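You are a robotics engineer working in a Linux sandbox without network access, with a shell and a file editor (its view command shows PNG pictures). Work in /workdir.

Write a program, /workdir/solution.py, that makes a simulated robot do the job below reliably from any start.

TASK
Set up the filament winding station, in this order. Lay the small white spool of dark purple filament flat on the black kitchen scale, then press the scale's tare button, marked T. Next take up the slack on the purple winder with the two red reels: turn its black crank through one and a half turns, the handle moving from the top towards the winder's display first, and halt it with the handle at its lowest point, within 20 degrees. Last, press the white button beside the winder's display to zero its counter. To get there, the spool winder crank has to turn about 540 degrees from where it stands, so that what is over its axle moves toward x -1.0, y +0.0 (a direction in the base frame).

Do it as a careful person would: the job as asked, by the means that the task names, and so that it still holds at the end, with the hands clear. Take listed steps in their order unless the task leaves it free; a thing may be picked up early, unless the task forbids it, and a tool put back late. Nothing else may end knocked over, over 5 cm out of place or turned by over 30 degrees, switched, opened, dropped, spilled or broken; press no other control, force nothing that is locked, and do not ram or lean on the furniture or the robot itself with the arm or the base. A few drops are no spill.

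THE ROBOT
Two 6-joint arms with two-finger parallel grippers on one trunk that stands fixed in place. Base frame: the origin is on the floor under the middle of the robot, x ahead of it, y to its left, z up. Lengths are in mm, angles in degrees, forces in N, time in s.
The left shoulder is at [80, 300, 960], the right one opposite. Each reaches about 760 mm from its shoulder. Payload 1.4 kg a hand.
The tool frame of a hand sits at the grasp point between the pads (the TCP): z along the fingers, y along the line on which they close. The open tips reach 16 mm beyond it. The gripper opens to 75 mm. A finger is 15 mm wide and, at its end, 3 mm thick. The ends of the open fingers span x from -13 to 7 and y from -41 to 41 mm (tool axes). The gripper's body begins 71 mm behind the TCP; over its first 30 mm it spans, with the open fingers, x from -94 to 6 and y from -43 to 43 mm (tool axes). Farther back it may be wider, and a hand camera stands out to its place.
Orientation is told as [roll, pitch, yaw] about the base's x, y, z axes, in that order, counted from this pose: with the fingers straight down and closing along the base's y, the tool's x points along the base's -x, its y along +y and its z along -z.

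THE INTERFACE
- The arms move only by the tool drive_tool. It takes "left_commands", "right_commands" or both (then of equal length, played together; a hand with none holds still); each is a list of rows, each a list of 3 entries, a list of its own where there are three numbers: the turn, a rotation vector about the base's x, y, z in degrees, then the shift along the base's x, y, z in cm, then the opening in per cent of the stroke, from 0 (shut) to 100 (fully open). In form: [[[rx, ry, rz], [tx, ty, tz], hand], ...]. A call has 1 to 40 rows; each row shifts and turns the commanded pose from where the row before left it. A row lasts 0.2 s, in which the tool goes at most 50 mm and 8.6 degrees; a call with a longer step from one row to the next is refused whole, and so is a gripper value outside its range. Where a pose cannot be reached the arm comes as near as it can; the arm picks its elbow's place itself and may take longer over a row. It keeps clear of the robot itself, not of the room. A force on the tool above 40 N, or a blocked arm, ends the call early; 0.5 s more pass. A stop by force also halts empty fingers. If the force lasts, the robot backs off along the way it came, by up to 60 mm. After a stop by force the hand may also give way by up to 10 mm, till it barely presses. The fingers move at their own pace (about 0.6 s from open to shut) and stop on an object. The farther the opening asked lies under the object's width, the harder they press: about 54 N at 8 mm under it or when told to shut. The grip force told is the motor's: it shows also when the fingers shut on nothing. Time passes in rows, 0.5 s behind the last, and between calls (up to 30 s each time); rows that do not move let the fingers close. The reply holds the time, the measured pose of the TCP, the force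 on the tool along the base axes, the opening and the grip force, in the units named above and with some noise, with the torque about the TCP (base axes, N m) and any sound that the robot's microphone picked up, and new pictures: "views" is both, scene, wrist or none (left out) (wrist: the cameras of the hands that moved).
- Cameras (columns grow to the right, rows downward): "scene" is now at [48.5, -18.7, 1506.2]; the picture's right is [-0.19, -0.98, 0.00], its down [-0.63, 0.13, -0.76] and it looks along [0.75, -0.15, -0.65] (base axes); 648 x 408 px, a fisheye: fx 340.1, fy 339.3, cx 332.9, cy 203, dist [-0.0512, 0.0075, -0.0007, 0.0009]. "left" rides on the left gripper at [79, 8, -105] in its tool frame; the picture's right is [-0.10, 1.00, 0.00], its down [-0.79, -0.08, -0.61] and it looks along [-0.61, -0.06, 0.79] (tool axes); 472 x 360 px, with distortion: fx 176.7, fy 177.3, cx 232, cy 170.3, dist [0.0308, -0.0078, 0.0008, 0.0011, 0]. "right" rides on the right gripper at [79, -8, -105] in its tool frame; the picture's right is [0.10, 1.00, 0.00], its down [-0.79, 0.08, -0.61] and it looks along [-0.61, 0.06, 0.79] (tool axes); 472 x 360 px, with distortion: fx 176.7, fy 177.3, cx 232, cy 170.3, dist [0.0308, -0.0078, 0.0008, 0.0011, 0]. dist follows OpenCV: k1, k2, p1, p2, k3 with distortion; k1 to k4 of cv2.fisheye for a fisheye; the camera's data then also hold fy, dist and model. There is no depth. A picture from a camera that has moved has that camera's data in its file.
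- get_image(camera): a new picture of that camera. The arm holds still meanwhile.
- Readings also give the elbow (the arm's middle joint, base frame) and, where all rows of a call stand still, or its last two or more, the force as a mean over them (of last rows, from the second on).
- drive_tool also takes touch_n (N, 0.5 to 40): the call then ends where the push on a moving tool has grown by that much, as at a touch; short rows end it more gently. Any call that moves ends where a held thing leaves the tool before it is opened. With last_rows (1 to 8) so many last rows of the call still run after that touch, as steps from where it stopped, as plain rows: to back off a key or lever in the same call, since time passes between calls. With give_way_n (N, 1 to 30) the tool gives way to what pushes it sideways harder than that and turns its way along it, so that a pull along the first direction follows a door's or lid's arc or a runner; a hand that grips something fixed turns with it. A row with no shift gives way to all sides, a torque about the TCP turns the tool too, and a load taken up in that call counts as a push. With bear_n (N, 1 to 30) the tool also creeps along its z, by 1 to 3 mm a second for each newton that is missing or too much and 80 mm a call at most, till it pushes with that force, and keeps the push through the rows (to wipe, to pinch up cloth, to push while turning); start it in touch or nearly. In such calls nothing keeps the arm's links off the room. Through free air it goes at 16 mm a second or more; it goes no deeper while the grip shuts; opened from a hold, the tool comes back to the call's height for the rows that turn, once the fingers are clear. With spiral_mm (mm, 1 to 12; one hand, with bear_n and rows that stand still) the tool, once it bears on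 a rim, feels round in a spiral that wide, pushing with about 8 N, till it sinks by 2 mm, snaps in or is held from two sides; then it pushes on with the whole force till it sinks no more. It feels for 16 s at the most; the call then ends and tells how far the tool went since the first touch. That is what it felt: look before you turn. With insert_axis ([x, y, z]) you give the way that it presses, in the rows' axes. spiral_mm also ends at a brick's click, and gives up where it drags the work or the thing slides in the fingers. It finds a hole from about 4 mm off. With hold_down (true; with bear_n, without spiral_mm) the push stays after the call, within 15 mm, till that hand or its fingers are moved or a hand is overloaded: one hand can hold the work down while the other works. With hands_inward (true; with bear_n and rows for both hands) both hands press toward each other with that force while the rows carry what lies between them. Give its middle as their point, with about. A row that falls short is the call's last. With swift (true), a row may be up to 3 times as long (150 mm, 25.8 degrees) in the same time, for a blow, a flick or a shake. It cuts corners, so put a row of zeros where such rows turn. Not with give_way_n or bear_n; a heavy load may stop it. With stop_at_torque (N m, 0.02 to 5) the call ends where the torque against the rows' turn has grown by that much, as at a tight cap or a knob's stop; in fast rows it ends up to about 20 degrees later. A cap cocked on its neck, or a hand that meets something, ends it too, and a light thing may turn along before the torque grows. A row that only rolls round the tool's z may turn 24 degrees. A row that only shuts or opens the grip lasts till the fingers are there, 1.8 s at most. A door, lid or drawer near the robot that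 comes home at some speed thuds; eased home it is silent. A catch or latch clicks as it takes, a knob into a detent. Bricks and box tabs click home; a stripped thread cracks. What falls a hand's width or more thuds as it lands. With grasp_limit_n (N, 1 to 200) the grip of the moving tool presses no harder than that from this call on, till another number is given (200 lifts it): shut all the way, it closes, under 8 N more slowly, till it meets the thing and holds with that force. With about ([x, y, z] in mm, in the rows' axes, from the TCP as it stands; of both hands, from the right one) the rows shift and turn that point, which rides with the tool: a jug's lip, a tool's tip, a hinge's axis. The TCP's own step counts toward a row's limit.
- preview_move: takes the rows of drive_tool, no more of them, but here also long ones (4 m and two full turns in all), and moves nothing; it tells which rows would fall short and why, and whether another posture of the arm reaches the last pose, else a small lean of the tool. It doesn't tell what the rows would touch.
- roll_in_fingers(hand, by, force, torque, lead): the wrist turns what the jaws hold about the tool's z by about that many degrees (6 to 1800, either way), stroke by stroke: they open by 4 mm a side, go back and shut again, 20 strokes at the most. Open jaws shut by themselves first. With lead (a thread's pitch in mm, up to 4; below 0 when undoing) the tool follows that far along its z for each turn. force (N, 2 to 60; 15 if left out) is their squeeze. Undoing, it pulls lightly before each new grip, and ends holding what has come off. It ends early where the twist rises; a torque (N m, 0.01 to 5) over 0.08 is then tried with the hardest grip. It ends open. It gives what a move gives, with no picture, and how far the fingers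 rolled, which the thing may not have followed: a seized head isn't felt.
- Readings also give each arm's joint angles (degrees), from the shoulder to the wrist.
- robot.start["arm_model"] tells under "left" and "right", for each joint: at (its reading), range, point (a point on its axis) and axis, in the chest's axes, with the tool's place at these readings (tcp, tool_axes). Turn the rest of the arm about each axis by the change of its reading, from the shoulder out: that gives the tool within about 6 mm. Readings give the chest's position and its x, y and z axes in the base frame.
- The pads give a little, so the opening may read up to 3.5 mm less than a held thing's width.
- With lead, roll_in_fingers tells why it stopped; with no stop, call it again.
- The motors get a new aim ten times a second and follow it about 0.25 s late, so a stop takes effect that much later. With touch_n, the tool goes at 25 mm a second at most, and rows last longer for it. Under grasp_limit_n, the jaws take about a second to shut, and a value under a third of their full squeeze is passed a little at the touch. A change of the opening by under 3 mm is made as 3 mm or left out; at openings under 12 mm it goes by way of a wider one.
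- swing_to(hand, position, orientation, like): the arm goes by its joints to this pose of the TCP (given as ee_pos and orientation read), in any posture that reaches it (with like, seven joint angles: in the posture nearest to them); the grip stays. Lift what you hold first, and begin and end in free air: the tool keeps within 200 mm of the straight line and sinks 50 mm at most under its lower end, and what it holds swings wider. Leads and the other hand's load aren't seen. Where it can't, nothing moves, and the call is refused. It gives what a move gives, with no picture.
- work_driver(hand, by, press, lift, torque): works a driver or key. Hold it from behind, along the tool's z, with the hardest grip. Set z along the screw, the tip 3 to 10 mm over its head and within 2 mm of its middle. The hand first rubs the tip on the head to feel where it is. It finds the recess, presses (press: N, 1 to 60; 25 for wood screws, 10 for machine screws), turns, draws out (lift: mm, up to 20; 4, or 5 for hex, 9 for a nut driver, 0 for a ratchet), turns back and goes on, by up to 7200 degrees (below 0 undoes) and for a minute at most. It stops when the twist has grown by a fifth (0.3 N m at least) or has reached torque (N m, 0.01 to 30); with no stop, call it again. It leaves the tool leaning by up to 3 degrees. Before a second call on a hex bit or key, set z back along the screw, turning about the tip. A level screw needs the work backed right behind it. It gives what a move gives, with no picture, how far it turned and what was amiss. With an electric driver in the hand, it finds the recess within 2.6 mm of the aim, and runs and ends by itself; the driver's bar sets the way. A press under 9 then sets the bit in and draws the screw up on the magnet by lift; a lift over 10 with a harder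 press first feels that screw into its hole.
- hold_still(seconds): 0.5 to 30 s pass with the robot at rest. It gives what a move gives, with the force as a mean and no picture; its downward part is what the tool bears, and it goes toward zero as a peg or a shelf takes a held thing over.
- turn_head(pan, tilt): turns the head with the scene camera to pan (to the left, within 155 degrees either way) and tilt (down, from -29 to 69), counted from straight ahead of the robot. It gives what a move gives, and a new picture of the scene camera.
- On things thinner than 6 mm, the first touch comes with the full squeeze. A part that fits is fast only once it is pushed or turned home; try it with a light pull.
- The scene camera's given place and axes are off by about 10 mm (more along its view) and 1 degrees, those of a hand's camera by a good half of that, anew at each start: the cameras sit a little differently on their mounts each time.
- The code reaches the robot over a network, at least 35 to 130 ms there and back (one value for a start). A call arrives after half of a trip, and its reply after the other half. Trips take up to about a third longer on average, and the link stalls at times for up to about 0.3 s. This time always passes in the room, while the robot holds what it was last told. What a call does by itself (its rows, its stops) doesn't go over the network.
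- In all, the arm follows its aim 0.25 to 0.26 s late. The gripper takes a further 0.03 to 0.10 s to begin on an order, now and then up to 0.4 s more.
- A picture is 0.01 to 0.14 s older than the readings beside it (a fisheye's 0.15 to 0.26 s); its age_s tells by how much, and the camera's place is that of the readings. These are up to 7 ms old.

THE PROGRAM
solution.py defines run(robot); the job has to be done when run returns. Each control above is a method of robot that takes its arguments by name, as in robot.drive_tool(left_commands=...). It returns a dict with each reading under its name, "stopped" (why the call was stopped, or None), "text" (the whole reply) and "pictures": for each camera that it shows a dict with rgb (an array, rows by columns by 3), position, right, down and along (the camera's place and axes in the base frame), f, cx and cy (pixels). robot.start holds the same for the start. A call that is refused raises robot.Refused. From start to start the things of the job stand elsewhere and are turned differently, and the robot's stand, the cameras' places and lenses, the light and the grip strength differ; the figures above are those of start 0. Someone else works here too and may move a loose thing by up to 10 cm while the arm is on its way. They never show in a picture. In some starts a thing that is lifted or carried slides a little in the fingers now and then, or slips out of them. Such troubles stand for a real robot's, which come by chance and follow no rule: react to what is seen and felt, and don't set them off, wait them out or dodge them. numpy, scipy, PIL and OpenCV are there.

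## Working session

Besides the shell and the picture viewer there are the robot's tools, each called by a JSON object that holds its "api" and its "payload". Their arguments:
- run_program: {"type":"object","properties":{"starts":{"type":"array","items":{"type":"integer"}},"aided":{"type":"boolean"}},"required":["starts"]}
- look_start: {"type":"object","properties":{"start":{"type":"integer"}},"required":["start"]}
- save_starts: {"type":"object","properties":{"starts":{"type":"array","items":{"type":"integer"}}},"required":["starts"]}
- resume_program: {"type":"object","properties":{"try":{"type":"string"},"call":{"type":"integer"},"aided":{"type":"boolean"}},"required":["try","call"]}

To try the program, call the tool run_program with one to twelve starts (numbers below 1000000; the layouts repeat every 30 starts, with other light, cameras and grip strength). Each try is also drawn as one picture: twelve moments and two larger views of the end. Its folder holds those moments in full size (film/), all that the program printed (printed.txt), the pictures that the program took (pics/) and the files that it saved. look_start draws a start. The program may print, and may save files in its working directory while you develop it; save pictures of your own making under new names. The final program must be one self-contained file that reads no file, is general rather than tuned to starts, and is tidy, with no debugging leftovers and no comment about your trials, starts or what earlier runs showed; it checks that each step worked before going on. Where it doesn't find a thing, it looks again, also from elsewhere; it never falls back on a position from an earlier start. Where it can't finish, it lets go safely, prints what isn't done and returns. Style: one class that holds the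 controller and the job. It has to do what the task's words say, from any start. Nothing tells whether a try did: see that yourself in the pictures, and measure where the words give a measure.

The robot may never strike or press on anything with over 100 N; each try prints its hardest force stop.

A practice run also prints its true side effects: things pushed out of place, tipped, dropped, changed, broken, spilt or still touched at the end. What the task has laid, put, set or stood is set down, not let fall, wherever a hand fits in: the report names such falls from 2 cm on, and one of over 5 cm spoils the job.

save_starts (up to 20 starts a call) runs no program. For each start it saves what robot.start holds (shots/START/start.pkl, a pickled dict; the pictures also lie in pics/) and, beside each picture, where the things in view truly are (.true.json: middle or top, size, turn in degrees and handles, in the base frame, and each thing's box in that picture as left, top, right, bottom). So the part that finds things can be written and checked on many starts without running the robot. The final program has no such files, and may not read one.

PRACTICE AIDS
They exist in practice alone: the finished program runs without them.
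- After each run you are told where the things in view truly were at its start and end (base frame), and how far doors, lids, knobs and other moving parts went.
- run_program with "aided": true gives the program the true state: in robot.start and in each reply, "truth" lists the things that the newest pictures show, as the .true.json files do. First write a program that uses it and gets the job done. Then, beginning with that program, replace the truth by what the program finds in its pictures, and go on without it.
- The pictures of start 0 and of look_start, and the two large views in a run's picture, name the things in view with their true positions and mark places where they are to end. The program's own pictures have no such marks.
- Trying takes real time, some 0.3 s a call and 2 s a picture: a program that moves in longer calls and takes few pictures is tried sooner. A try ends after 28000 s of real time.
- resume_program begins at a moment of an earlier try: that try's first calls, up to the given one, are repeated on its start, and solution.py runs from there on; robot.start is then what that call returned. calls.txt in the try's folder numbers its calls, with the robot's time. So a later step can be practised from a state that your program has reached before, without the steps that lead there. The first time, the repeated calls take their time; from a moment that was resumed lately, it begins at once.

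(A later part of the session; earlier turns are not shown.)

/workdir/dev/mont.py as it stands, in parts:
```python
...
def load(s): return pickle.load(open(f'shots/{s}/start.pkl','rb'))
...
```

View /workdir/v/z0.png

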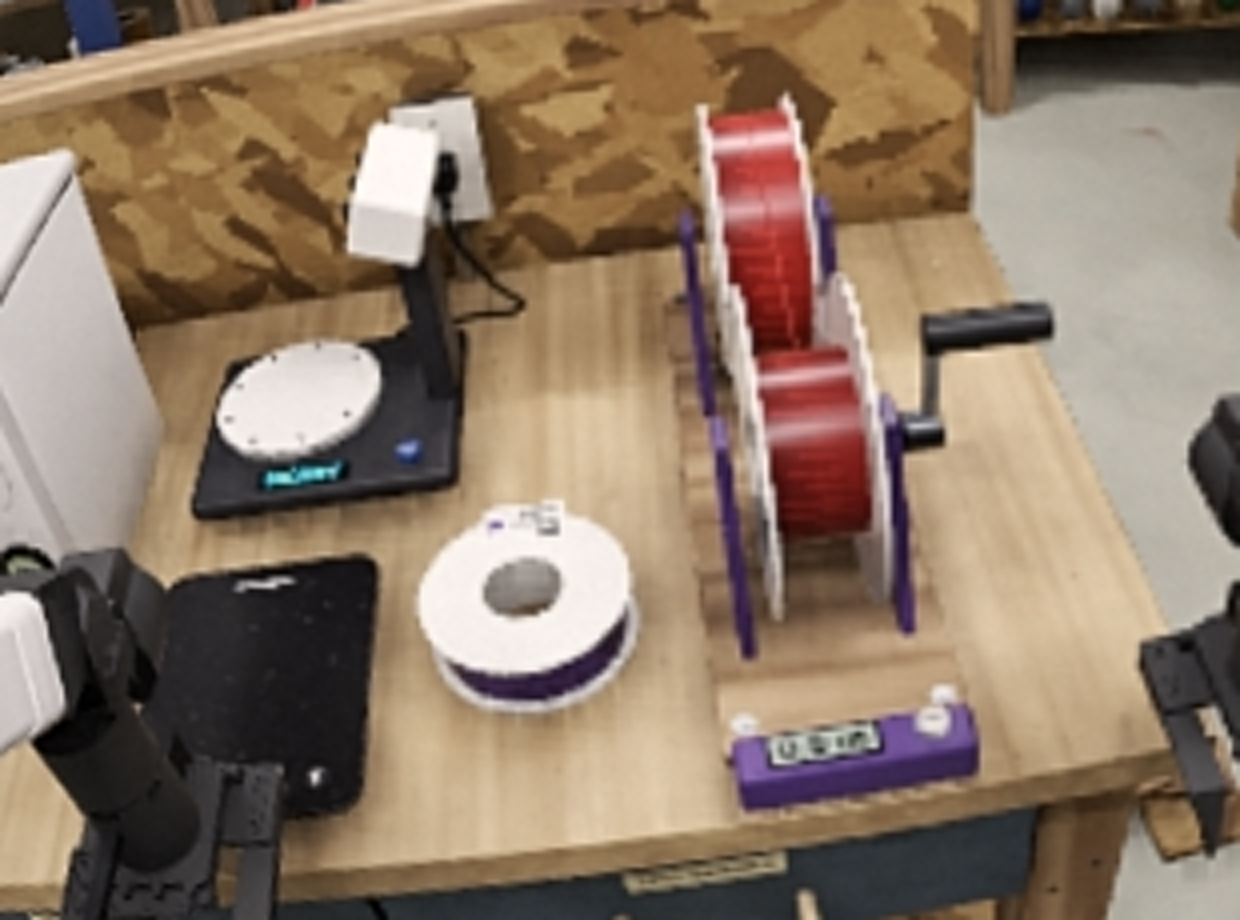

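View /workdir/v/m0.png

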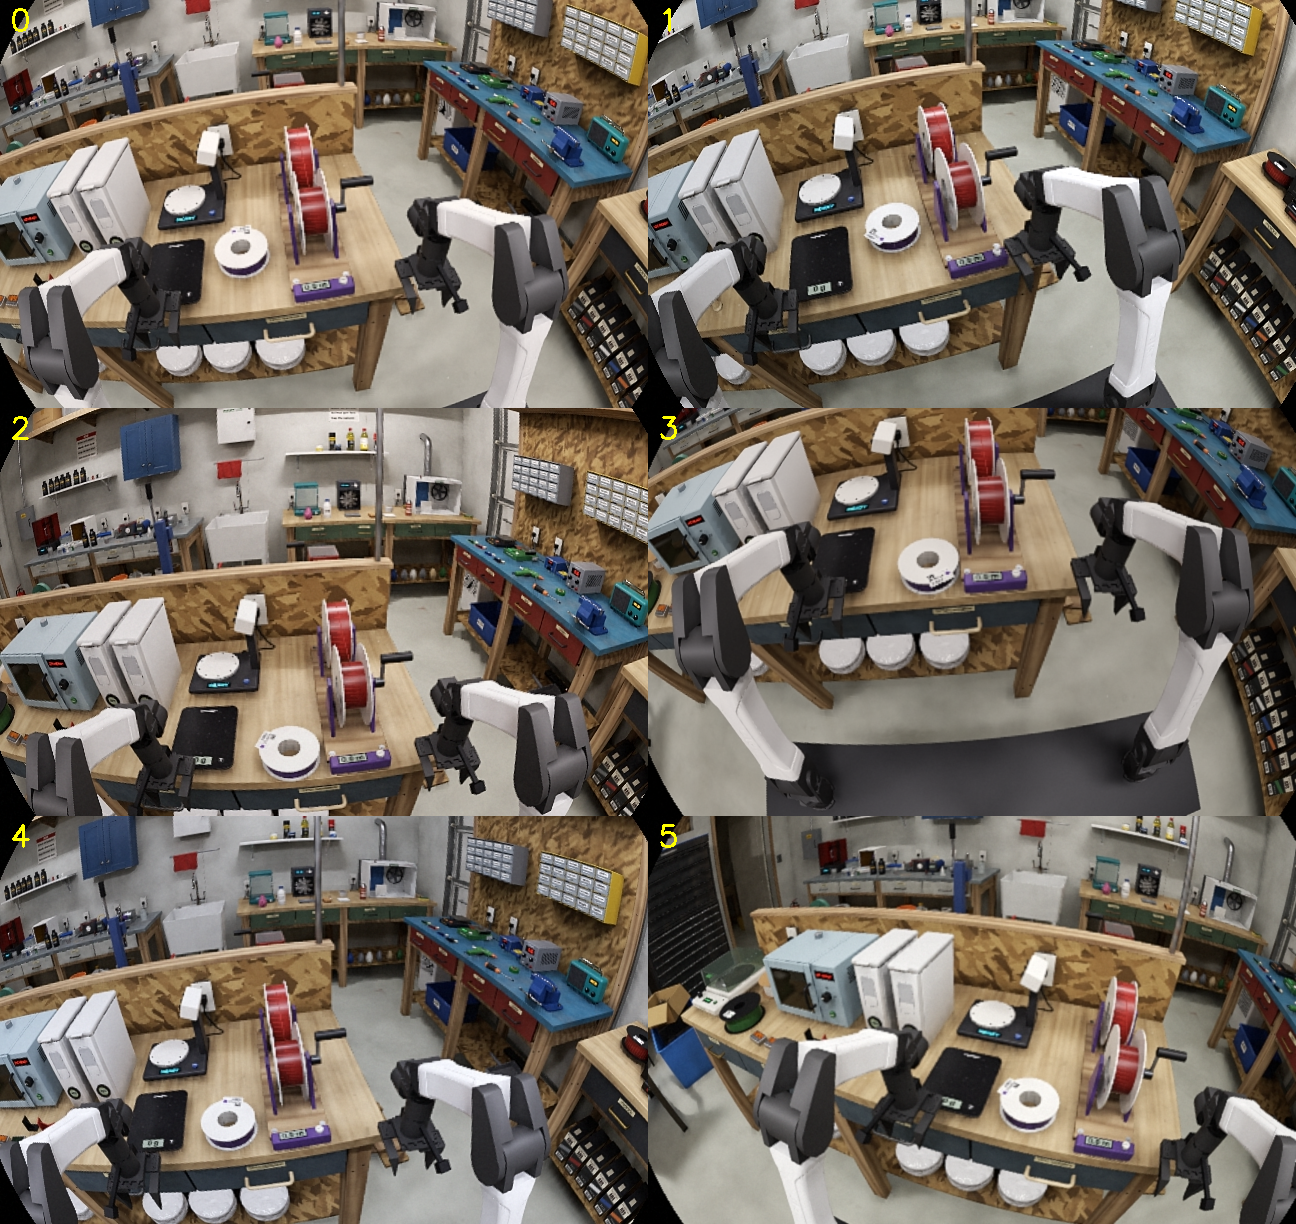

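View /workdir/v/m4.png

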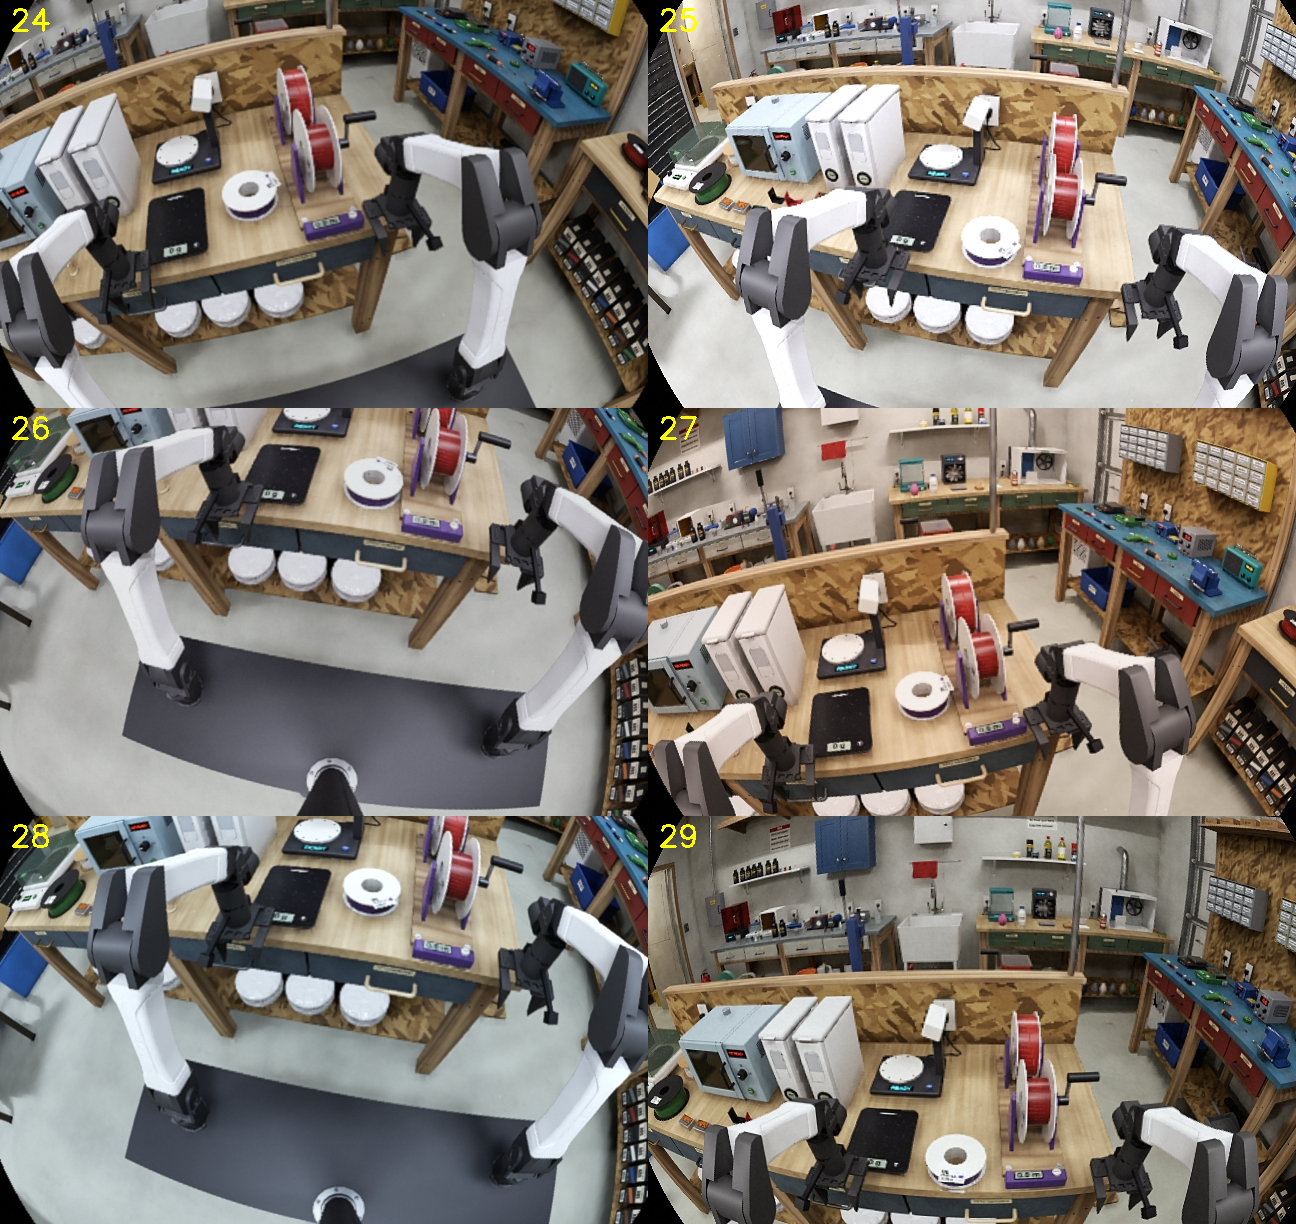

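```bash
cd /workdir; cat > dev/kin.py <<'E'
import numpy as np,pickle
from scipy.spatial.transform import Rotation as Rot
from scipy.optimize import least_squares
DOWN=np.diag([-1.,1,-1])
def rpy2R(o): return Rot.from_euler('xyz',o,degrees=True).as_matrix()@DOWN
def R2rpy(R): return Rot.from_matrix(R@DOWN.T).as_euler('xyz',degrees=True)
class Arm:
    def __init__(s,m,chest=(0,0,960)):
        idx=[0,1,3,4,5,6]
        s.at=np.array(m['at'])[idx]; s.rng=np.array(m['range'])[idx]
        s.pt=np.array(m['point'])[idx]+chest; s.ax=np.array(m['axis'])[idx]; s.ax/=np.linalg.norm(s.ax,axis=1)[:,None]
        s.tcp=np.array(m['tcp'])+chest; s.R=np.array(m['tool_axes']).T
    def fk(s,q,full=False):
        R=np.eye(3);t=np.zeros(3);P=[];A=[]
        for i in range(6):
            P.append(R@s.pt[i]+t);A.append(R@s.ax[i])
            Ri=Rot.from_rotvec(s.ax[i]*np.radians(q[i]-s.at[i])).as_matrix()
            t=R@(s.pt[i]-Ri@s.pt[i])+t; R=R@Ri
        if full: return R@s.tcp+t,R@s.R,np.array(P),np.array(A)
        return R@s.tcp+t,R@s.R
    def ik(s,p,R,q0=None):
        q=np.array(s.at if q0 is None else q0,float)
        lo=s.rng[:,0].copy();hi=s.rng[:,1].copy(); lo[2]=max(lo[2],16)
        for it in range(80):
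            pp,RR,P,A=s.fk(q,True)
            e=np.r_[p-pp,200*Rot.from_matrix(R@RR.T).as_rotvec()]
            if np.linalg.norm(e)<0.05: break
            J=np.vstack([np.cross(A,pp-P).T,200*A.T])
            dq=np.degrees(np.linalg.solve(J.T@J+25*np.eye(6),J.T@e))
            dq*=min(1,15/np.abs(dq).max())
            q=np.clip(q+dq,lo,hi)
        return q,np.linalg.norm(e)
def ori(head,tilt,roll=0):
    return Rot.from_euler('z',head,degrees=True).as_matrix()@Rot.from_euler('y',-tilt,degrees=True).as_matrix()@Rot.from_euler('z',roll,degrees=True).as_matrix()@DOWN
d=pickle.load(open('/workdir/shots/0/start.pkl','rb'))
L=Arm(d['arm_model']['left']);Rr=Arm(d['arm_model']['right'])
E
cat > dev/reach.py <<'E'
from kin import *
np.set_printoptions(precision=0,suppress=True)
for name,c in [('far',(659,-29,885)),('far2',(679,35,885)),('mid',(600,50,885)),('near',(533,72,885)),('pan',(638,250,905)),('panfar',(688,300,905))]:
    c=np.array(c,float); h=np.degrees(np.arctan2(c[1]-300,c[0]-60))
    for roll in [0,30,-30,60,-60,90,-90,110,-110]:
        out=[]
        for sgn in [1,-1]:
          for tilt in range(0,75,2):
            R=ori(h,tilt,roll); y=R[:,1].copy(); y[2]=0; y/=np.linalg.norm(y)
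            p=c+sgn*47*y
            q,e=L.ik(p,R)
            if e<1 and q[2]>35:
                cam=p+R@[79,8,-105]
                out.append(f'sgn{sgn} tilt {tilt} ytilt {np.degrees(np.arcsin(R[2,1])):.0f} camz {cam[2]-c[2]:.0f}');break
        print(name,roll,out)
E
cd dev; python3 reach.py
```

```text
far 0 ['sgn1 tilt 54 ytilt 0 camz -2', 'sgn-1 tilt 54 ytilt 0 camz -2']
far 30 ['sgn1 tilt 50 ytilt -23 camz 12', 'sgn-1 tilt 58 ytilt -25 camz -6']
far -30 ['sgn1 tilt 58 ytilt 25 camz 1', 'sgn-1 tilt 50 ytilt 23 camz 18']
far 60 ['sgn1 tilt 42 ytilt -35 camz 47', 'sgn-1 tilt 60 ytilt -49 camz 12']
far -60 ['sgn1 tilt 60 ytilt 49 camz 24', 'sgn-1 tilt 42 ytilt 35 camz 56']
far 90 ['sgn1 tilt 34 ytilt -34 camz 83', 'sgn-1 tilt 60 ytilt -60 camz 46']
far -90 ['sgn1 tilt 60 ytilt 60 camz 59', 'sgn-1 tilt 34 ytilt 34 camz 92']
far 110 ['sgn1 tilt 30 ytilt -28 camz 101', 'sgn-1 tilt 54 ytilt -49 camz 77']
far -110 ['sgn1 tilt 54 ytilt 49 camz 90', 'sgn-1 tilt 30 ytilt 28 camz 108']
far2 0 ['sgn1 tilt 52 ytilt 0 camz 2', 'sgn-1 tilt 52 ytilt 0 camz 2']
far2 30 ['sgn1 tilt 48 ytilt -22 camz 16', 'sgn-1 tilt 54 ytilt -24 camz 3']
far2 -30 ['sgn1 tilt 54 ytilt 24 camz 10', 'sgn-1 tilt 48 ytilt 22 camz 22']
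far2 60 ['sgn1 tilt 38 ytilt -32 camz 54', 'sgn-1 tilt 56 ytilt -46 camz 20']
far2 -60 ['sgn1 tilt 56 ytilt 46 camz 32', 'sgn-1 tilt 38 ytilt 32 camz 63']
far2 90 ['sgn1 tilt 30 ytilt -30 camz 87', 'sgn-1 tilt 56 ytilt -56 camz 52']
far2 -90 ['sgn1 tilt 56 ytilt 56 camz 65', 'sgn-1 tilt 30 ytilt 30 camz 95']
far2 110 ['sgn1 tilt 28 ytilt -26 camz 102', 'sgn-1 tilt 52 ytilt -48 camz 80']
far2 -110 ['sgn1 tilt 52 ytilt 48 camz 92', 'sgn-1 tilt 28 ytilt 26 camz 109']
mid 0 ['sgn1 tilt 34 ytilt 0 camz 43', 'sgn-1 tilt 34 ytilt 0 camz 43']
mid 30 ['sgn1 tilt 28 ytilt -14 camz 59', 'sgn-1 tilt 36 ytilt -17 camz 42']
mid -30 ['sgn1 tilt 36 ytilt 17 camz 47', 'sgn-1 tilt 28 ytilt 14 camz 62']
mid 60 ['sgn1 tilt 20 ytilt -17 camz 83', 'sgn-1 tilt 38 ytilt -32 camz 54']
mid -60 ['sgn1 tilt 38 ytilt 32 camz 63', 'sgn-1 tilt 20 ytilt 17 camz 88']
mid 90 ['sgn1 tilt 12 ytilt -12 camz 101', 'sgn-1 tilt 34 ytilt -34 camz 83']
mid -90 ['sgn1 tilt 34 ytilt 34 camz 92', 'sgn-1 tilt 12 ytilt 12 camz 104']
mid 110 ['sgn1 tilt 10 ytilt -9 camz 107', 'sgn-1 tilt 30 ytilt -28 camz 101']
mid -110 ['sgn1 tilt 30 ytilt 28 camz 108', 'sgn-1 tilt 10 ytilt 9 camz 109']
near 0 ['sgn1 tilt 18 ytilt 0 camz 75', 'sgn-1 tilt 18 ytilt 0 camz 75']
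near 30 ['sgn1 tilt 12 ytilt -6 camz 88', 'sgn-1 tilt 22 ytilt -11 camz 70']
near -30 ['sgn1 tilt 22 ytilt 11 camz 73', 'sgn-1 tilt 12 ytilt 6 camz 89']
near 60 ['sgn1 tilt 4 ytilt -3 camz 102', 'sgn-1 tilt 22 ytilt -19 camz 80']
near -60 ['sgn1 tilt 22 ytilt 19 camz 85', 'sgn-1 tilt 4 ytilt 3 camz 102']
near 90 ['sgn1 tilt 0 ytilt 0 camz 105', 'sgn-1 tilt 18 ytilt -18 camz 97']
near -90 ['sgn1 tilt 18 ytilt 18 camz 102', 'sgn-1 tilt 0 ytilt 0 camz 105']
near 110 ['sgn1 tilt 0 ytilt 0 camz 105', 'sgn-1 tilt 14 ytilt -13 camz 107']
near -110 ['sgn1 tilt 14 ytilt 13 camz 110', 'sgn-1 tilt 0 ytilt 0 camz 105']
pan 0 ['sgn1 tilt 32 ytilt 0 camz 47', 'sgn-1 tilt 32 ytilt 0 camz 47']
pan 30 ['sgn1 tilt 26 ytilt -13 camz 63', 'sgn-1 tilt 34 ytilt -16 camz 47']
pan -30 ['sgn1 tilt 34 ytilt 16 camz 51', 'sgn-1 tilt 26 ytilt 13 camz 66']
pan 60 ['sgn1 tilt 18 ytilt -16 camz 86', 'sgn-1 tilt 34 ytilt -29 camz 61']
pan -60 ['sgn1 tilt 34 ytilt 29 camz 69', 'sgn-1 tilt 18 ytilt 16 camz 90']
pan 90 ['sgn1 tilt 10 ytilt -10 camz 102', 'sgn-1 tilt 32 ytilt -32 camz 85']
pan -90 ['sgn1 tilt 32 ytilt 32 camz 93', 'sgn-1 tilt 10 ytilt 10 camz 105']
pan 110 ['sgn1 tilt 8 ytilt -8 camz 107', 'sgn-1 tilt 28 ytilt -26 camz 102']
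pan -110 ['sgn1 tilt 28 ytilt 26 camz 109', 'sgn-1 tilt 8 ytilt 8 camz 109']
panfar 0 ['sgn1 tilt 42 ytilt 0 camz 25', 'sgn-1 tilt 42 ytilt 0 camz 25']
panfar 30 ['sgn1 tilt 38 ytilt -18 camz 38', 'sgn-1 tilt 46 ytilt -21 camz 21']
panfar -30 ['sgn1 tilt 46 ytilt 21 camz 27', 'sgn-1 tilt 38 ytilt 18 camz 43']
panfar 60 ['sgn1 tilt 30 ytilt -26 camz 68', 'sgn-1 tilt 46 ytilt -39 camz 40']
panfar -60 ['sgn1 tilt 46 ytilt 39 camz 50', 'sgn-1 tilt 30 ytilt 26 camz 75']
panfar 90 ['sgn1 tilt 22 ytilt -22 camz 94', 'sgn-1 tilt 44 ytilt -44 camz 70']
panfar -90 ['sgn1 tilt 44 ytilt 44 camz 81', 'sgn-1 tilt 22 ytilt 22 camz 100']
panfar 110 ['sgn1 tilt 18 ytilt -17 camz 106', 'sgn-1 tilt 40 ytilt -37 camz 93']
panfar -110 ['sgn1 tilt 40 ytilt 37 camz 103', 'sgn-1 tilt 18 ytilt 17 camz 111']
```

```bash
cd /workdir; cat > solution.py <<'E'
import numpy as np, os, pickle
from scipy.spatial.transform import Rotation as Rot
DOWN=np.diag([-1.,1,-1])
def rpy2R(o): return Rot.from_euler('xyz',o,degrees=True).as_matrix()@DOWN
def ori(head,tilt,roll=0):
    return Rot.from_euler('z',head,degrees=True).as_matrix()@Rot.from_euler('y',-tilt,degrees=True).as_matrix()@Rot.from_euler('z',roll,degrees=True).as_matrix()@DOWN
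np.set_printoptions(precision=1,suppress=True)
class X:
    def __init__(s,robot):
        s.r=robot; s.last=robot.start; s.log=[]
        s.cmd={h:(np.array(s.last[h+'_ee_pos']),rpy2R(s.last[h+'_orientation'])) for h in('left','right')}
        s.grip={'left':100,'right':100}
    def go(s,h,p,R,grip=None,step=30,rest=2,**kw):
        p0,R0=s.cmd[h]; p=np.array(p,float)
        rv=Rot.from_matrix(R@R0.T).as_rotvec(degrees=True)
        n=int(max(1,np.ceil(np.linalg.norm(p-p0)/step),np.ceil(np.linalg.norm(rv)/7)))
        if grip is not None: s.grip[h]=grip
        rows=[[list(rv/n),list((p-p0)/n/10),s.grip[h]]]*n+[[[0,0,0],[0,0,0],s.grip[h]]]*rest
        s.last=s.r.drive_tool(**{h+'_commands':rows},**kw)
        s.cmd[h]=(p,R); s.log.append(s.last)
        e=np.array(s.last[h+'_ee_pos'])-p; er=Rot.from_matrix(rpy2R(s.last[h+'_orientation'])@R.T).as_rotvec(degrees=True)
        print(h,p,'err',e,er,'F',s.last[h+'_wrist_force'],s.last['stopped'],s.last[h+'_joint angles'],s.last['clock'])
def run(robot):
    print(os.getcwd(), os.path.exists('/workdir/dev/kin.py'))
    x=X(robot); T={t['name']:t for t in robot.start['truth']} if isinstance(robot.start.get('truth'),list) else None
    print(type(robot.start.get('truth')))
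    x.go('left',(397,300,1020),ori(0,0))
    print(x.last['text']); print(x.last.keys())
    x.go('right',(397,-300,1020),ori(0,0))
    x.go('left',(350,420,1050),ori(0,0))
    x.go('right',(350,-420,1050),ori(0,0))
    x.log.append(robot.turn_head(pan=0,tilt=45))
    print(x.log[-1]['text'])
    x.go('left',(500,250,1000),ori(-5,10),views='wrist')
    x.go('left',(530,245,930),ori(-5,20),grip=0,views='wrist')
    x.go('left',(560,160,1020),ori(-18,25),grip=100,views='both')
    x.go('left',(640,110,980),ori(-18,45),views='both')
    x.go('left',(560,160,1020),ori(-18,25,90),views='both')
    x.go('left',(600,120,950),ori(-18,25,90),views='both')
    x.go('left',(400,350,1050),ori(0,0))
    x.go('right',(470,-140,1000),ori(15,5),views='both')
    x.go('right',(500,-125,950),ori(20,15),grip=0,views='both')
    x.go('right',(480,-230,1080),ori(0,20),grip=100,views='both')
    x.go('right',(560,-210,1080),ori(0,60),views='both')
    x.go('right',(560,-210,1060),ori(0,80),views='both')
    x.go('right',(560,-330,1080),ori(40,50),views='both')
    pickle.dump(x.log,open('log.pkl','wb'))
E
```

```text
(no output)
```

{"api": "run_program", "payload": {"starts": [0], "aided": true}}

```text
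start 0: the program ran to its end; ended at 34 s after 18 calls; force stops 0; side effects: none; picture: runs/004_start0/film.png
truly, at the start (base frame, mm): part-used spool middle [652.0, 107.0, 881.0], turned 89.0 degrees; kitchen scale pan top [638.0, 300.0, 878.0], turned -90.0 degrees; kitchen scale tare button middle [534.0, 245.0, 879.0], slid to -0.0 (shut 0.0, open 2.0); spool winder crank middle [650.0, -86.0, 993.0], turned to 0.0 degrees (shut 0.0, open 360.0); spool winder zero button middle [502.0, -125.0, 900.0], slid to -0.0 (shut 0.0, open 3.0); kitchen scale middle [620.0, 300.0, 869.0], turned -90.0 degrees; drying bench third drawer middle [680.0, 446.0, 733.0], slid to 0.0 (shut 0.0, open 330.0); printed knob middle [650.0, 630.0, 874.0], turned 0.0 degrees; drying bench fourth drawer middle [680.0, 19.0, 733.0], slid to 0.0 (shut 0.0, open 330.0)
truly, at the end (base frame, mm): part-used spool middle [652.0, 107.0, 881.0], turned 89.0 degrees; kitchen scale pan top [638.0, 300.0, 878.0], turned -90.0 degrees; spool winder crank middle [650.0, -86.0, 993.0], turned to 0.0 degrees (shut 0.0, open 360.0); spool winder zero button middle [502.0, -125.0, 900.0], slid to -0.0 (shut 0.0, open 3.0); kitchen scale middle [620.0, 300.0, 869.0], turned -90.0 degrees; model turret middle [550.0, 630.0, 883.0], turned 0.0 degrees; drying bench third drawer middle [680.0, 446.0, 733.0], slid to 0.0 (shut 0.0, open 330.0); printed knob middle [650.0, 630.0, 874.0], turned 0.0 degrees; right spare dry box middle [820.0, 480.0, 986.0], turned -90.0 degrees
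truly, parts that move: kitchen scale tare button slides from 0 (shut) to 2 (open) mm: -0 at the start, -0 to -0 on the way, -0 at the end; spool winder crank turns from 0 (shut) to 360 (open) degrees: 0 at the start, 0 to 0 on the way, 0 at the end; spool winder zero button slides from 0 (shut) to 3 (open) mm: -0 at the start, -0 to -0 on the way, -0 at the end; drying bench third drawer slides from 0 (shut) to 330 (open) mm: 0 at the start, 0 to 0 on the way, 0 at the end; drying bench fourth drawer slides from 0 (shut) to 330 (open) mm: 0 at the start, 0 to 0 on the way, 0 at the end; turntable scanner start button slides from 0 (shut) to 3 (open) mm: -0 at the start, -0 to -0 on the way, -0 at the end; turntable scanner table turns from 0 (shut) to 360 (open) degrees: -0 at the start, -0 to -0 on the way, -0 at the end; right spare dry box lid turns from 0 (shut) to 115 (open) degrees: -0 at the start, -0 to -0 on the way, -0 at the end
, 90.3, -7.1] 5.3
clock: 6.5
left_ee_pos: [382.9, 338.8, 1014.5]
left_orientation: [0.2, -0.2, 0.1]
left_wrist_force: [3.9, 1.3, 0.9]
left_ft_torque: [0.0, 0.03, 0.0]
left_finger_gap: 75.0
left_grasp_force: 0.1
left_joint angles: [-6.0, 22.5, 0.0, 69.6, 87.7, 90.1, -5.9]
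left_elbow: [180.1, 312.9, 1204.0]
right_ee_pos: [379.7, -347.8, 1016.3]
right_orientation: [-0.3, -0.4, -0.3]
right_wrist_force: [4.2, -0.9, 0.8]
right_ft_torque: [0.0, -0.01, -0.05]
right_finger_gap: 75.0
right_grasp_force: 0.0
right_joint angles: [-7.4, 21.9, 0.0, 70.0, 87.7, 90.3, -7.1]
right_elbow: [177.0, -315.2, 1205.1]
chest position: [-0.1, 0.0, 960.0]
chest axes: [[1.0, 0.0, 0.0], [0.0, 1.0, 0.0], [0.0, 0.0, 1.0]]
head pan, tilt: [-0.1, 45.0]
left [ 500.  250. 1000.] err [ -3.1 -43.8 -18.2] [-0.2  1.2  0.9] F [-7.9, 1.8, -2.8] None [11.7, 48.6, 0.0, 33.9, 88.8, 90.8, 7.5] 8.4
left [530. 245. 930.] err [ -2.3 -43.7 -25.6] [-0.1  1.8  0.9] F [4.2, -0.7, 0.9] None [12.0, 40.9, 0.0, 65.8, 55.2, 92.3, 7.6] 10.0
left [ 560.  160. 1020.] err [ -6.  -25.6 -32.6] [-0.1  1.   3.9] F [0.6, 0.0, 1.1] None [18.7, 58.0, 0.0, 16.2, 81.8, 91.6, 4.3] 11.6
left [640. 110. 980.] err [ -8.8 -28.  -36. ] [-1.   2.3  3.1] F [-2.4, 1.4, -0.8] None [21.3, 52.1, 0.0, 45.5, 39.4, 93.2, 5.8] 13.4
left [ 560.  160. 1020.] err [ -7.4 -27.7 -44.5] [-2.4  2.2  2. ] F [5.4, -2.5, 1.8] None [12.7, 35.4, 0.0, 64.2, 57.0, 86.0, 88.2] 17.2
left [600. 120. 950.] err [-12.1 -25.4 -35.7] [-3.   2.3  2.1] F [-6.0, 2.4, -1.1] None [15.9, 47.8, 0.0, 57.4, 51.2, 86.8, 91.3] 18.8
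left [ 400.  350. 1050.] err [ 11.3 -50.1 -53.6] [-1.4  0.7 10. ] F [7.5, -0.3, 2.7] None [-1.7, 29.3, 0.0, 64.0, 87.3, 88.6, 8.3] 21.5
right [ 470. -140. 1000.] err [-25.9 -47.3  -7.8] [ 0.2  0.9 -6.4] F [-7.9, -2.6, -4.4] None [15.6, 38.2, 0.0, 50.0, 87.6, 90.1, 7.0] 23.5
right [ 500. -125.  950.] err [-25.  -48.6 -15.4] [ 0.4  2.  -6.8] F [3.3, 0.4, 1.5] None [16.5, 34.5, 0.0, 69.0, 63.3, 89.8, 3.4] 25.1
right [ 480. -230. 1080.] err [-25.8 -45.8 -18. ] [ 1.8  2.  -5.7] F [1.4, 0.5, -1.1] None [3.0, 25.4, 0.0, 53.7, 83.0, 91.1, 8.9] 27.3
right [ 560. -210. 1080.] err [-24.3 -47.2 -16.7] [ 5.5  2.  -3.5] F [3.3, -0.9, 1.9] None [6.0, 5.5, 0.0, 97.1, 19.6, 95.2, 9.7] 29.4
right [ 560. -210. 1060.] err [-23.1 -47.2 -14.4] [ 6.3  1.8 -1.3] F [5.3, -0.1, 1.3] None [6.7, -0.9, 0.0, 124.7, -21.9, 96.6, 7.8] 31.0
right [ 560. -330. 1080.] err [-25.9 -46.7  -9.4] [ 2.4  3.6 -4.7] F [-5.4, 2.6, -3.7] None [-19.3, 29.7, 0.0, 53.8, 65.4, 50.3, -41.2] 33.6
```

```bash
cd /workdir; ls runs/004_start0 runs/004_start0/pics | head -70 | tr '\n' ' '; head -32 runs/004_start0/printed.txt | cut -c1-600; cat runs/004_start0/calls.txt | cut -c1-200 | head -5
cat > dev/tile.py <<'E'
import sys,cv2,numpy as np,os
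out=sys.argv[1]; cols=int(sys.argv[2]); sc=float(sys.argv[3]); fs=sys.argv[4:]
ims=[]
for f in fs:
    im=cv2.imread(f)
    if 'left' in os.path.basename(f) or 'right' in os.path.basename(f): im=im[::-1,::-1].copy()
    im=cv2.resize(im,None,fx=sc,fy=sc,interpolation=cv2.INTER_CUBIC if sc>1 else cv2.INTER_AREA)
    cv2.putText(im,f.split('/')[-3][-9:]+' '+os.path.basename(f)[:-4] if f.count('/')>1 else f,(4,14),0,0.5,(0,255,255),1); ims.append(im)
H=max(i.shape[0] for i in ims);W=max(i.shape[1] for i in ims)
rows=-(-len(ims)//cols); M=np.zeros((rows*H,cols*W,3),np.uint8)
for k,i in enumerate(ims): M[k//cols*H:k//cols*H+i.shape[0],k%cols*W:k%cols*W+i.shape[1]]=i
cv2.imwrite(out,M)
E
python3 dev/tile.py v/a.png 3 1 runs/004_start0/pics/0{0[1-9],[1-9]?}_left.png;python3 dev/tile.py v/b.png 3 1 runs/004_start0/pics/0{0[1-9],[1-9]?}_right.png
```

```text
runs/004_start0: calls.txt film film.png log.pkl pics printed.txt solution.py  runs/004_start0/pics: 000_left.json 000_left.png 000_right.json 000_right.png 000_scene.json 000_scene.png 006_scene.json 006_scene.png 007_left.json 007_left.png 008_left.json 008_left.png 009_left.json 009_left.png 009_scene.json 009_scene.png 010_left.json 010_left.png 010_scene.json 010_scene.png 011_left.json 011_left.png 011_scene.json 011_scene.png 012_left.json 012_left.png 012_scene.json 012_scene.png 014_right.json 014_right.png 014_scene.json 014_scene.png 015_right.json 015_right.png 015_scene.json 015_scene.png 016_right.json 016_right.png 016_scene.json 016_scene.png 017_right.json 017_right.png 017_scene.json 017_scene.png 018_right.json 018_right.png 018_scene.json 018_scene.png 019_right.json 019_right.png 019_scene.json 019_scene.png /workdir/runs/004_start0 True
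<class 'list'>
left [ 397.  300. 1020.] err [ -1.3   1.9 -11.9] [ 0.4  0.1 -0.1] F [-1.6, 0.2, -2.5] None [-0.1, 25.3, 0.0, 67.1, 87.7, 90.4, -0.2] 1.6
clock: 1.6
left_ee_pos: [395.7, 301.9, 1008.1]
left_orientation: [0.4, 0.1, -0.1]
left_wrist_force: [-1.6, 0.2, -2.5]
left_ft_torque: [0.04, -0.04, -0.02]
left_finger_gap: 75.0
left_grasp_force: 0.1
left_joint angles: [-0.1, 25.3, 0.0, 67.1, 87.7, 90.4, -0.2]
left_elbow: [193.0, 300.0, 1199.0]
left hand out of reach, approached as far as the arm can: row 5 (row 5: joint 4 at its end (1 is at the shoulder); short by 10.0 mm and 0.0 degrees)
right_ee_pos: [397.1, -299.4, 884.5]
right_orientation: [-0.3, -0.1, 0.5]
right_wrist_force: [0.5, 0.4, -0.6]
right_ft_torque: [-0.01, 0.0, -0.01]
right_finger_gap: 75.0
right_grasp_force: 0.0
right_joint angles: [0.3, 26.7, 0.0, 93.4, 59.8, 90.3, -0.3]
right_elbow: [199.0, -298.8, 1196.1]
left joints allow a turn about the tool's z of: [120.0, -120.0]
chest position: [-0.1, 0.0, 960.0]
chest axes: [[1.0, 0.0, 0.0], [0.0, 1.0, 0.0], [0.0, 0.0, 1.0]]
head pan, tilt: [-11.2, 40.2]
dict_keys(['stopped', 'text', 'clock', 'left_ee_pos', 'left_orientation', 'left_wrist_force', 'left_ft_torque', 'left_finger_gap', 'left_grasp_force', 'left_joint angles', 'left_elbow', 'left hand out of reach, approached as far as the arm can', 'right_ee_pos', 'right_orientation', 'right_wrist_force', 'right_ft_torque', 'right_finger_gap', 'right_grasp_force', 'right_joint angles', 'right_elbow', "left joints allow a turn about the tool's z of", 'chest position', 'chest axes', 'head pan, tilt', 'truth', 'pictures'])
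right [ 397. -300. 1020.] err [ -1.1   0.9 -11.9] [-0.1 -0.1  0.2] F [-4.1, -0.2, -3.6] None [0.2, 25.1, 0.0, 67.4, 87.4, 90.1, 0.0] 3.1
left [ 350.  420. 1050.] err [ 33.1 -81.4 -35.5] [ 0.2 -0.2  0.1] F [4.4, -1.0, 1.5] None [-6.0, 22.5, 0.0, 69.6, 87.7, 90.2, -5.9] 4.1
right [ 350. -420. 1050.] err [ 29.7  72.5 -33.6] [-0.3 -0.4 -0.2] F [3.7, 0.9, 0.7] None [-7.3, 21.9, 0.0, 70.0, 87.7, 90.3, -7.1] 5.3
clock: 6.5
left_ee_pos: [382.9, 338.8, 1014.5]
left_orientation: [0.2, -0.2, 0.1]
1 1.6 s drive_tool
2 3.1 s drive_tool
3 4.1 s drive_tool
4 5.3 s drive_tool
5 6.5 s turn_head[ WARN:0@0.007] global loadsave.cpp:275 findDecoder imread_('runs/004_start0/pics/00[1-9]_right.png'): can't open/read file: check file path/integrity
Traceback (most recent call last):
  File "/workdir/dev/tile.py", line 6, in <module>
    if 'left' in os.path.basename(f) or 'right' in os.path.basename(f): im=im[::-1,::-1].copy()
                                                                           ~~^^^^^^^^^^^
TypeError: 'NoneType' object is not subscriptable
```

```bash
cd /workdir; python3 dev/tile.py v/b.png 3 1 runs/004_start0/pics/01?_right.png
```

```text
(no output)
```

View /workdir/v/a.png

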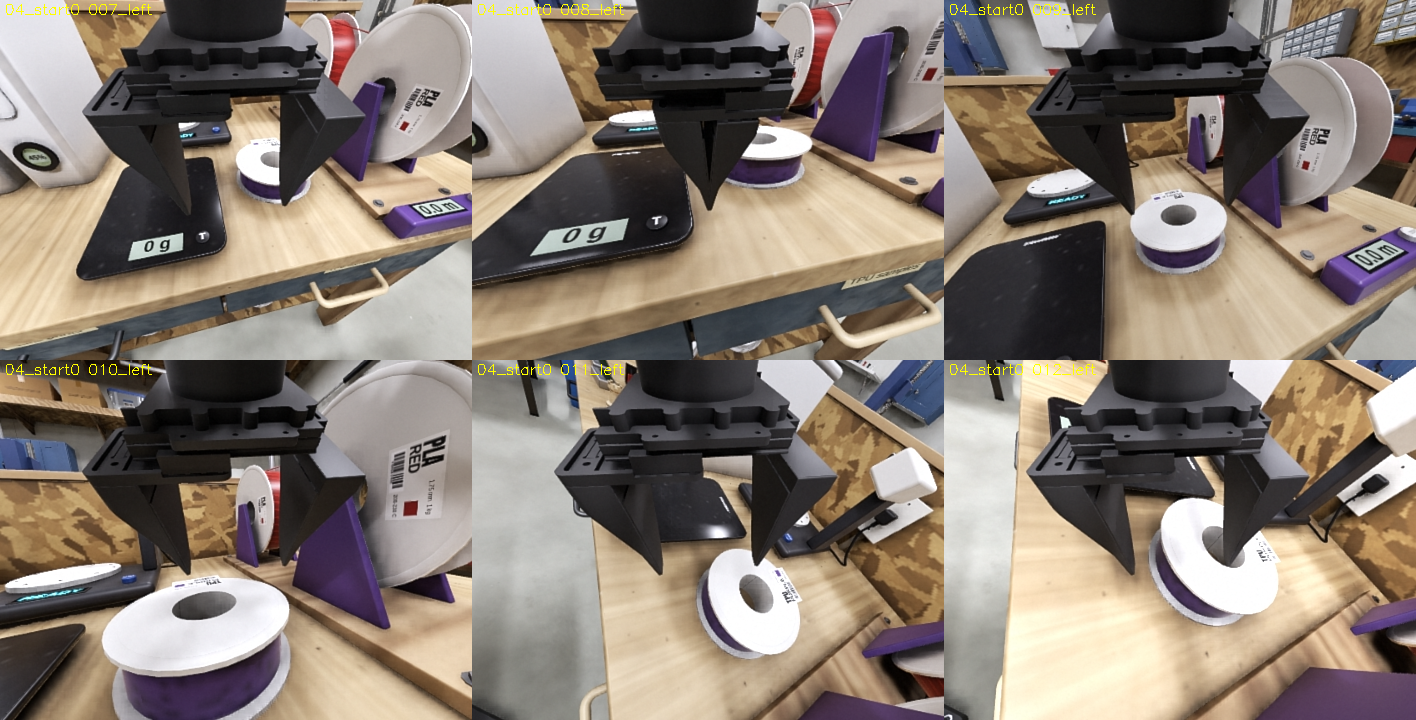

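View /workdir/v/b.png

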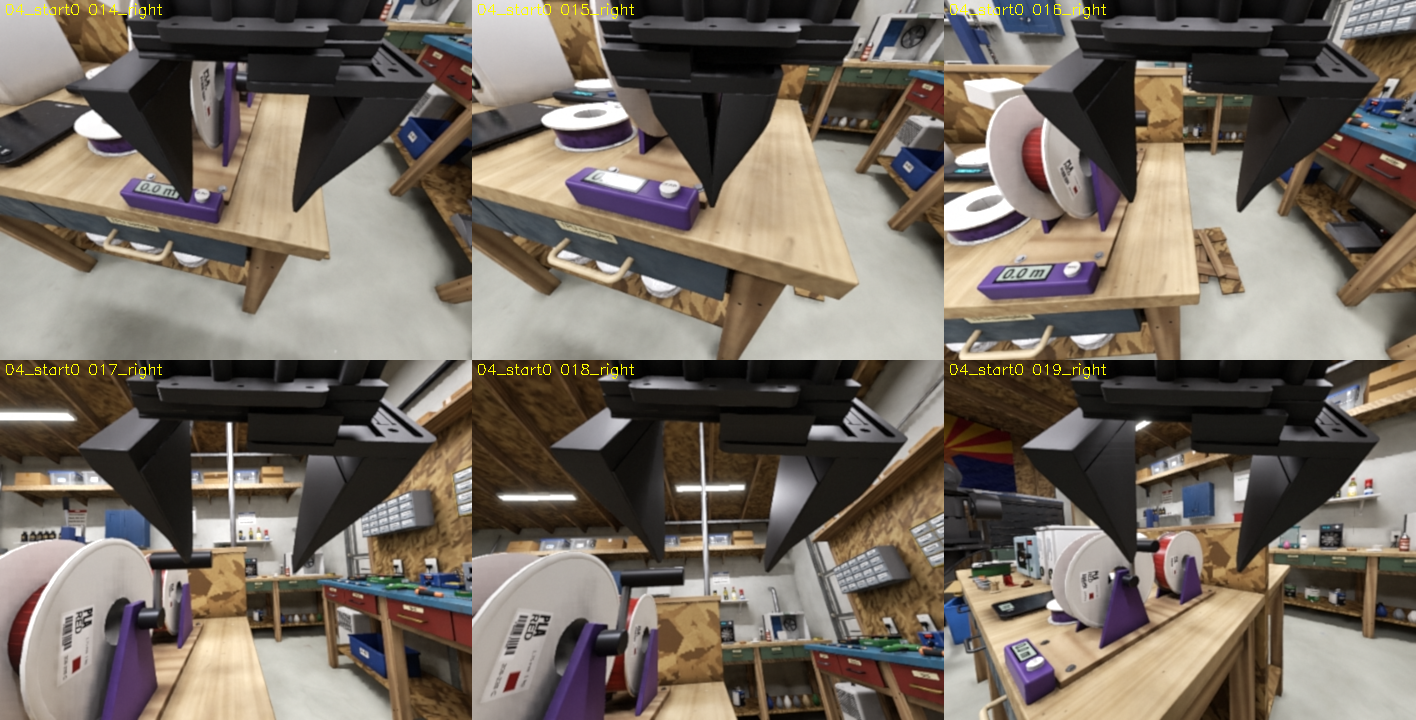

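```bash
cd /workdir; cat > dev/reach2.py <<'E'
from kin import *
np.set_printoptions(precision=0,suppress=True)
def crankR(tilt,psi,side):
    # side +1: camera toward +y (winder side); -1: camera outward
    R=Rot.from_euler('z',-90*side,degrees=True).as_matrix()@DOWN
    R=Rot.from_euler('x',psi,degrees=True).as_matrix()@R
    return Rot.from_euler('y',-tilt,degrees=True).as_matrix()@R
for piv in [(700,-150),(650,-150),(650,-250)]:
  for side in (1,-1):
    for psi in (10,20,30,40):
        res=[]
        for phi in range(0,360,45):
            h=np.array([piv[0]-70*np.sin(np.radians(phi)),piv[1]-52,990+70*np.cos(np.radians(phi))])
            ok=[]
            for tilt in range(10,131,10):
                R=crankR(tilt,psi,side); p=h+R[:,2]*10
                q,e=Rr.ik(p,R,[0,30,70,0,90,90*side])
                if e<1 and q[2]>32 and abs(q[5])<114 and abs(q[3])<84: ok.append(tilt)
            res.append((min(ok),max(ok)) if ok else None)
        R=crankR(60,psi,side)
        print(piv,side,psi,'camy %.0f bodyy %.0f'%((R@[79,-8,-95])[1],max((R@[-94,0,-61])[1],(R@[6,0,-61])[1])),res)
E
cd dev; python3 reach2.py
```

```text
(700, -150) 1 10 camy 61 bodyy -5 [(60, 120), (40, 110), (30, 100), (30, 100), (40, 110), (60, 120), (70, 120), (70, 130)]
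(700, -150) 1 20 camy 42 bodyy -15 [(60, 120), (40, 110), (30, 100), (30, 100), (40, 110), (60, 120), (70, 110), (70, 120)]
(700, -150) 1 30 camy 21 bodyy -25 [(60, 130), (40, 110), (30, 110), (30, 100), (50, 120), (70, 110), (90, 100), (80, 120)]
(700, -150) 1 40 camy -1 bodyy -35 [(70, 130), (50, 120), (30, 110), (30, 110), (50, 120), (80, 90), None, None]
(700, -150) -1 10 camy -94 bodyy 82 [(60, 120), (40, 110), (30, 100), (30, 100), (40, 100), (60, 120), (70, 120), (70, 130)]
(700, -150) -1 20 camy -107 bodyy 67 [(60, 120), (40, 110), (30, 100), (30, 100), (40, 100), (60, 120), (70, 120), (70, 130)]
(700, -150) -1 30 camy -116 bodyy 51 [(50, 120), (40, 110), (30, 100), (30, 100), (40, 100), (60, 120), (70, 120), (60, 130)]
(700, -150) -1 40 camy -122 bodyy 33 [(60, 120), (40, 110), (30, 100), (30, 100), (40, 110), (60, 120), (70, 120), (70, 130)]
(650, -150) 1 10 camy 61 bodyy -5 [(40, 110), (30, 100), (20, 100), (20, 90), (30, 100), (40, 110), (50, 120), (50, 120)]
(650, -150) 1 20 camy 42 bodyy -15 [(40, 110), (30, 100), (20, 100), (20, 90), (30, 100), (40, 110), (50, 130), (50, 120)]
(650, -150) 1 30 camy 21 bodyy -25 [(50, 120), (30, 110), (20, 100), (20, 100), (30, 100), (50, 120), (60, 130), (60, 130)]
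(650, -150) 1 40 camy -1 bodyy -35 [(50, 120), (30, 110), (20, 100), (20, 100), (30, 110), (50, 120), (70, 120), (60, 130)]
(650, -150) -1 10 camy -94 bodyy 82 [(50, 110), (30, 100), (20, 90), (20, 90), (30, 100), (40, 110), (50, 120), (50, 120)]
(650, -150) -1 20 camy -107 bodyy 67 [(40, 110), (30, 100), (20, 90), (20, 90), (30, 90), (40, 110), (50, 120), (50, 120)]
(650, -150) -1 30 camy -116 bodyy 51 [(40, 110), (30, 100), (20, 90), (20, 90), (30, 90), (40, 110), (50, 120), (50, 120)]
(650, -150) -1 40 camy -122 bodyy 33 [(40, 110), (30, 100), (20, 100), (20, 90), (30, 100), (40, 110), (50, 120), (50, 120)]
(650, -250) 1 10 camy 61 bodyy -5 [(50, 110), (30, 100), (20, 100), (20, 90), (30, 100), (40, 110), (50, 120), (50, 120)]
(650, -250) 1 20 camy 42 bodyy -15 [(50, 110), (30, 100), (20, 100), (20, 90), (30, 100), (50, 110), (60, 130), (60, 120)]
(650, -250) 1 30 camy 21 bodyy -25 [(50, 110), (40, 110), (20, 100), (20, 100), (40, 100), (50, 120), (60, 120), (60, 130)]
(650, -250) 1 40 camy -1 bodyy -35 [(60, 120), (40, 110), (30, 100), (30, 100), (40, 100), (60, 110), (80, 110), (70, 120)]
(650, -250) -1 10 camy -94 bodyy 82 [(40, 110), (30, 100), (20, 90), (20, 90), (30, 90), (40, 100), (50, 110), (50, 110)]
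(650, -250) -1 20 camy -107 bodyy 67 [(40, 110), (30, 100), (20, 90), (20, 90), (30, 90), (40, 100), (50, 110), (50, 110)]
(650, -250) -1 30 camy -116 bodyy 51 [(40, 110), (30, 100), (20, 90), (20, 90), (30, 90), (40, 100), (50, 110), (50, 110)]
(650, -250) -1 40 camy -122 bodyy 33 [(50, 110), (30, 100), (20, 90), (20, 90), (30, 90), (50, 100), (60, 110), (60, 110)]
```

```bash
cd /workdir; python3 - <<'E'
import cv2,numpy as np
a=cv2.imread('runs/004_start0/pics/017_scene.png'); b=cv2.imread('runs/004_start0/pics/010_scene.png')
cv2.imwrite('v/a.png',np.hstack([cv2.resize(a[60:300,330:560],None,fx=3,fy=3,interpolation=cv2.INTER_CUBIC),cv2.resize(b[60:300,150:380],None,fx=3,fy=3,interpolation=cv2.INTER_CUBIC)]))
E
```

```text
(no output)
```

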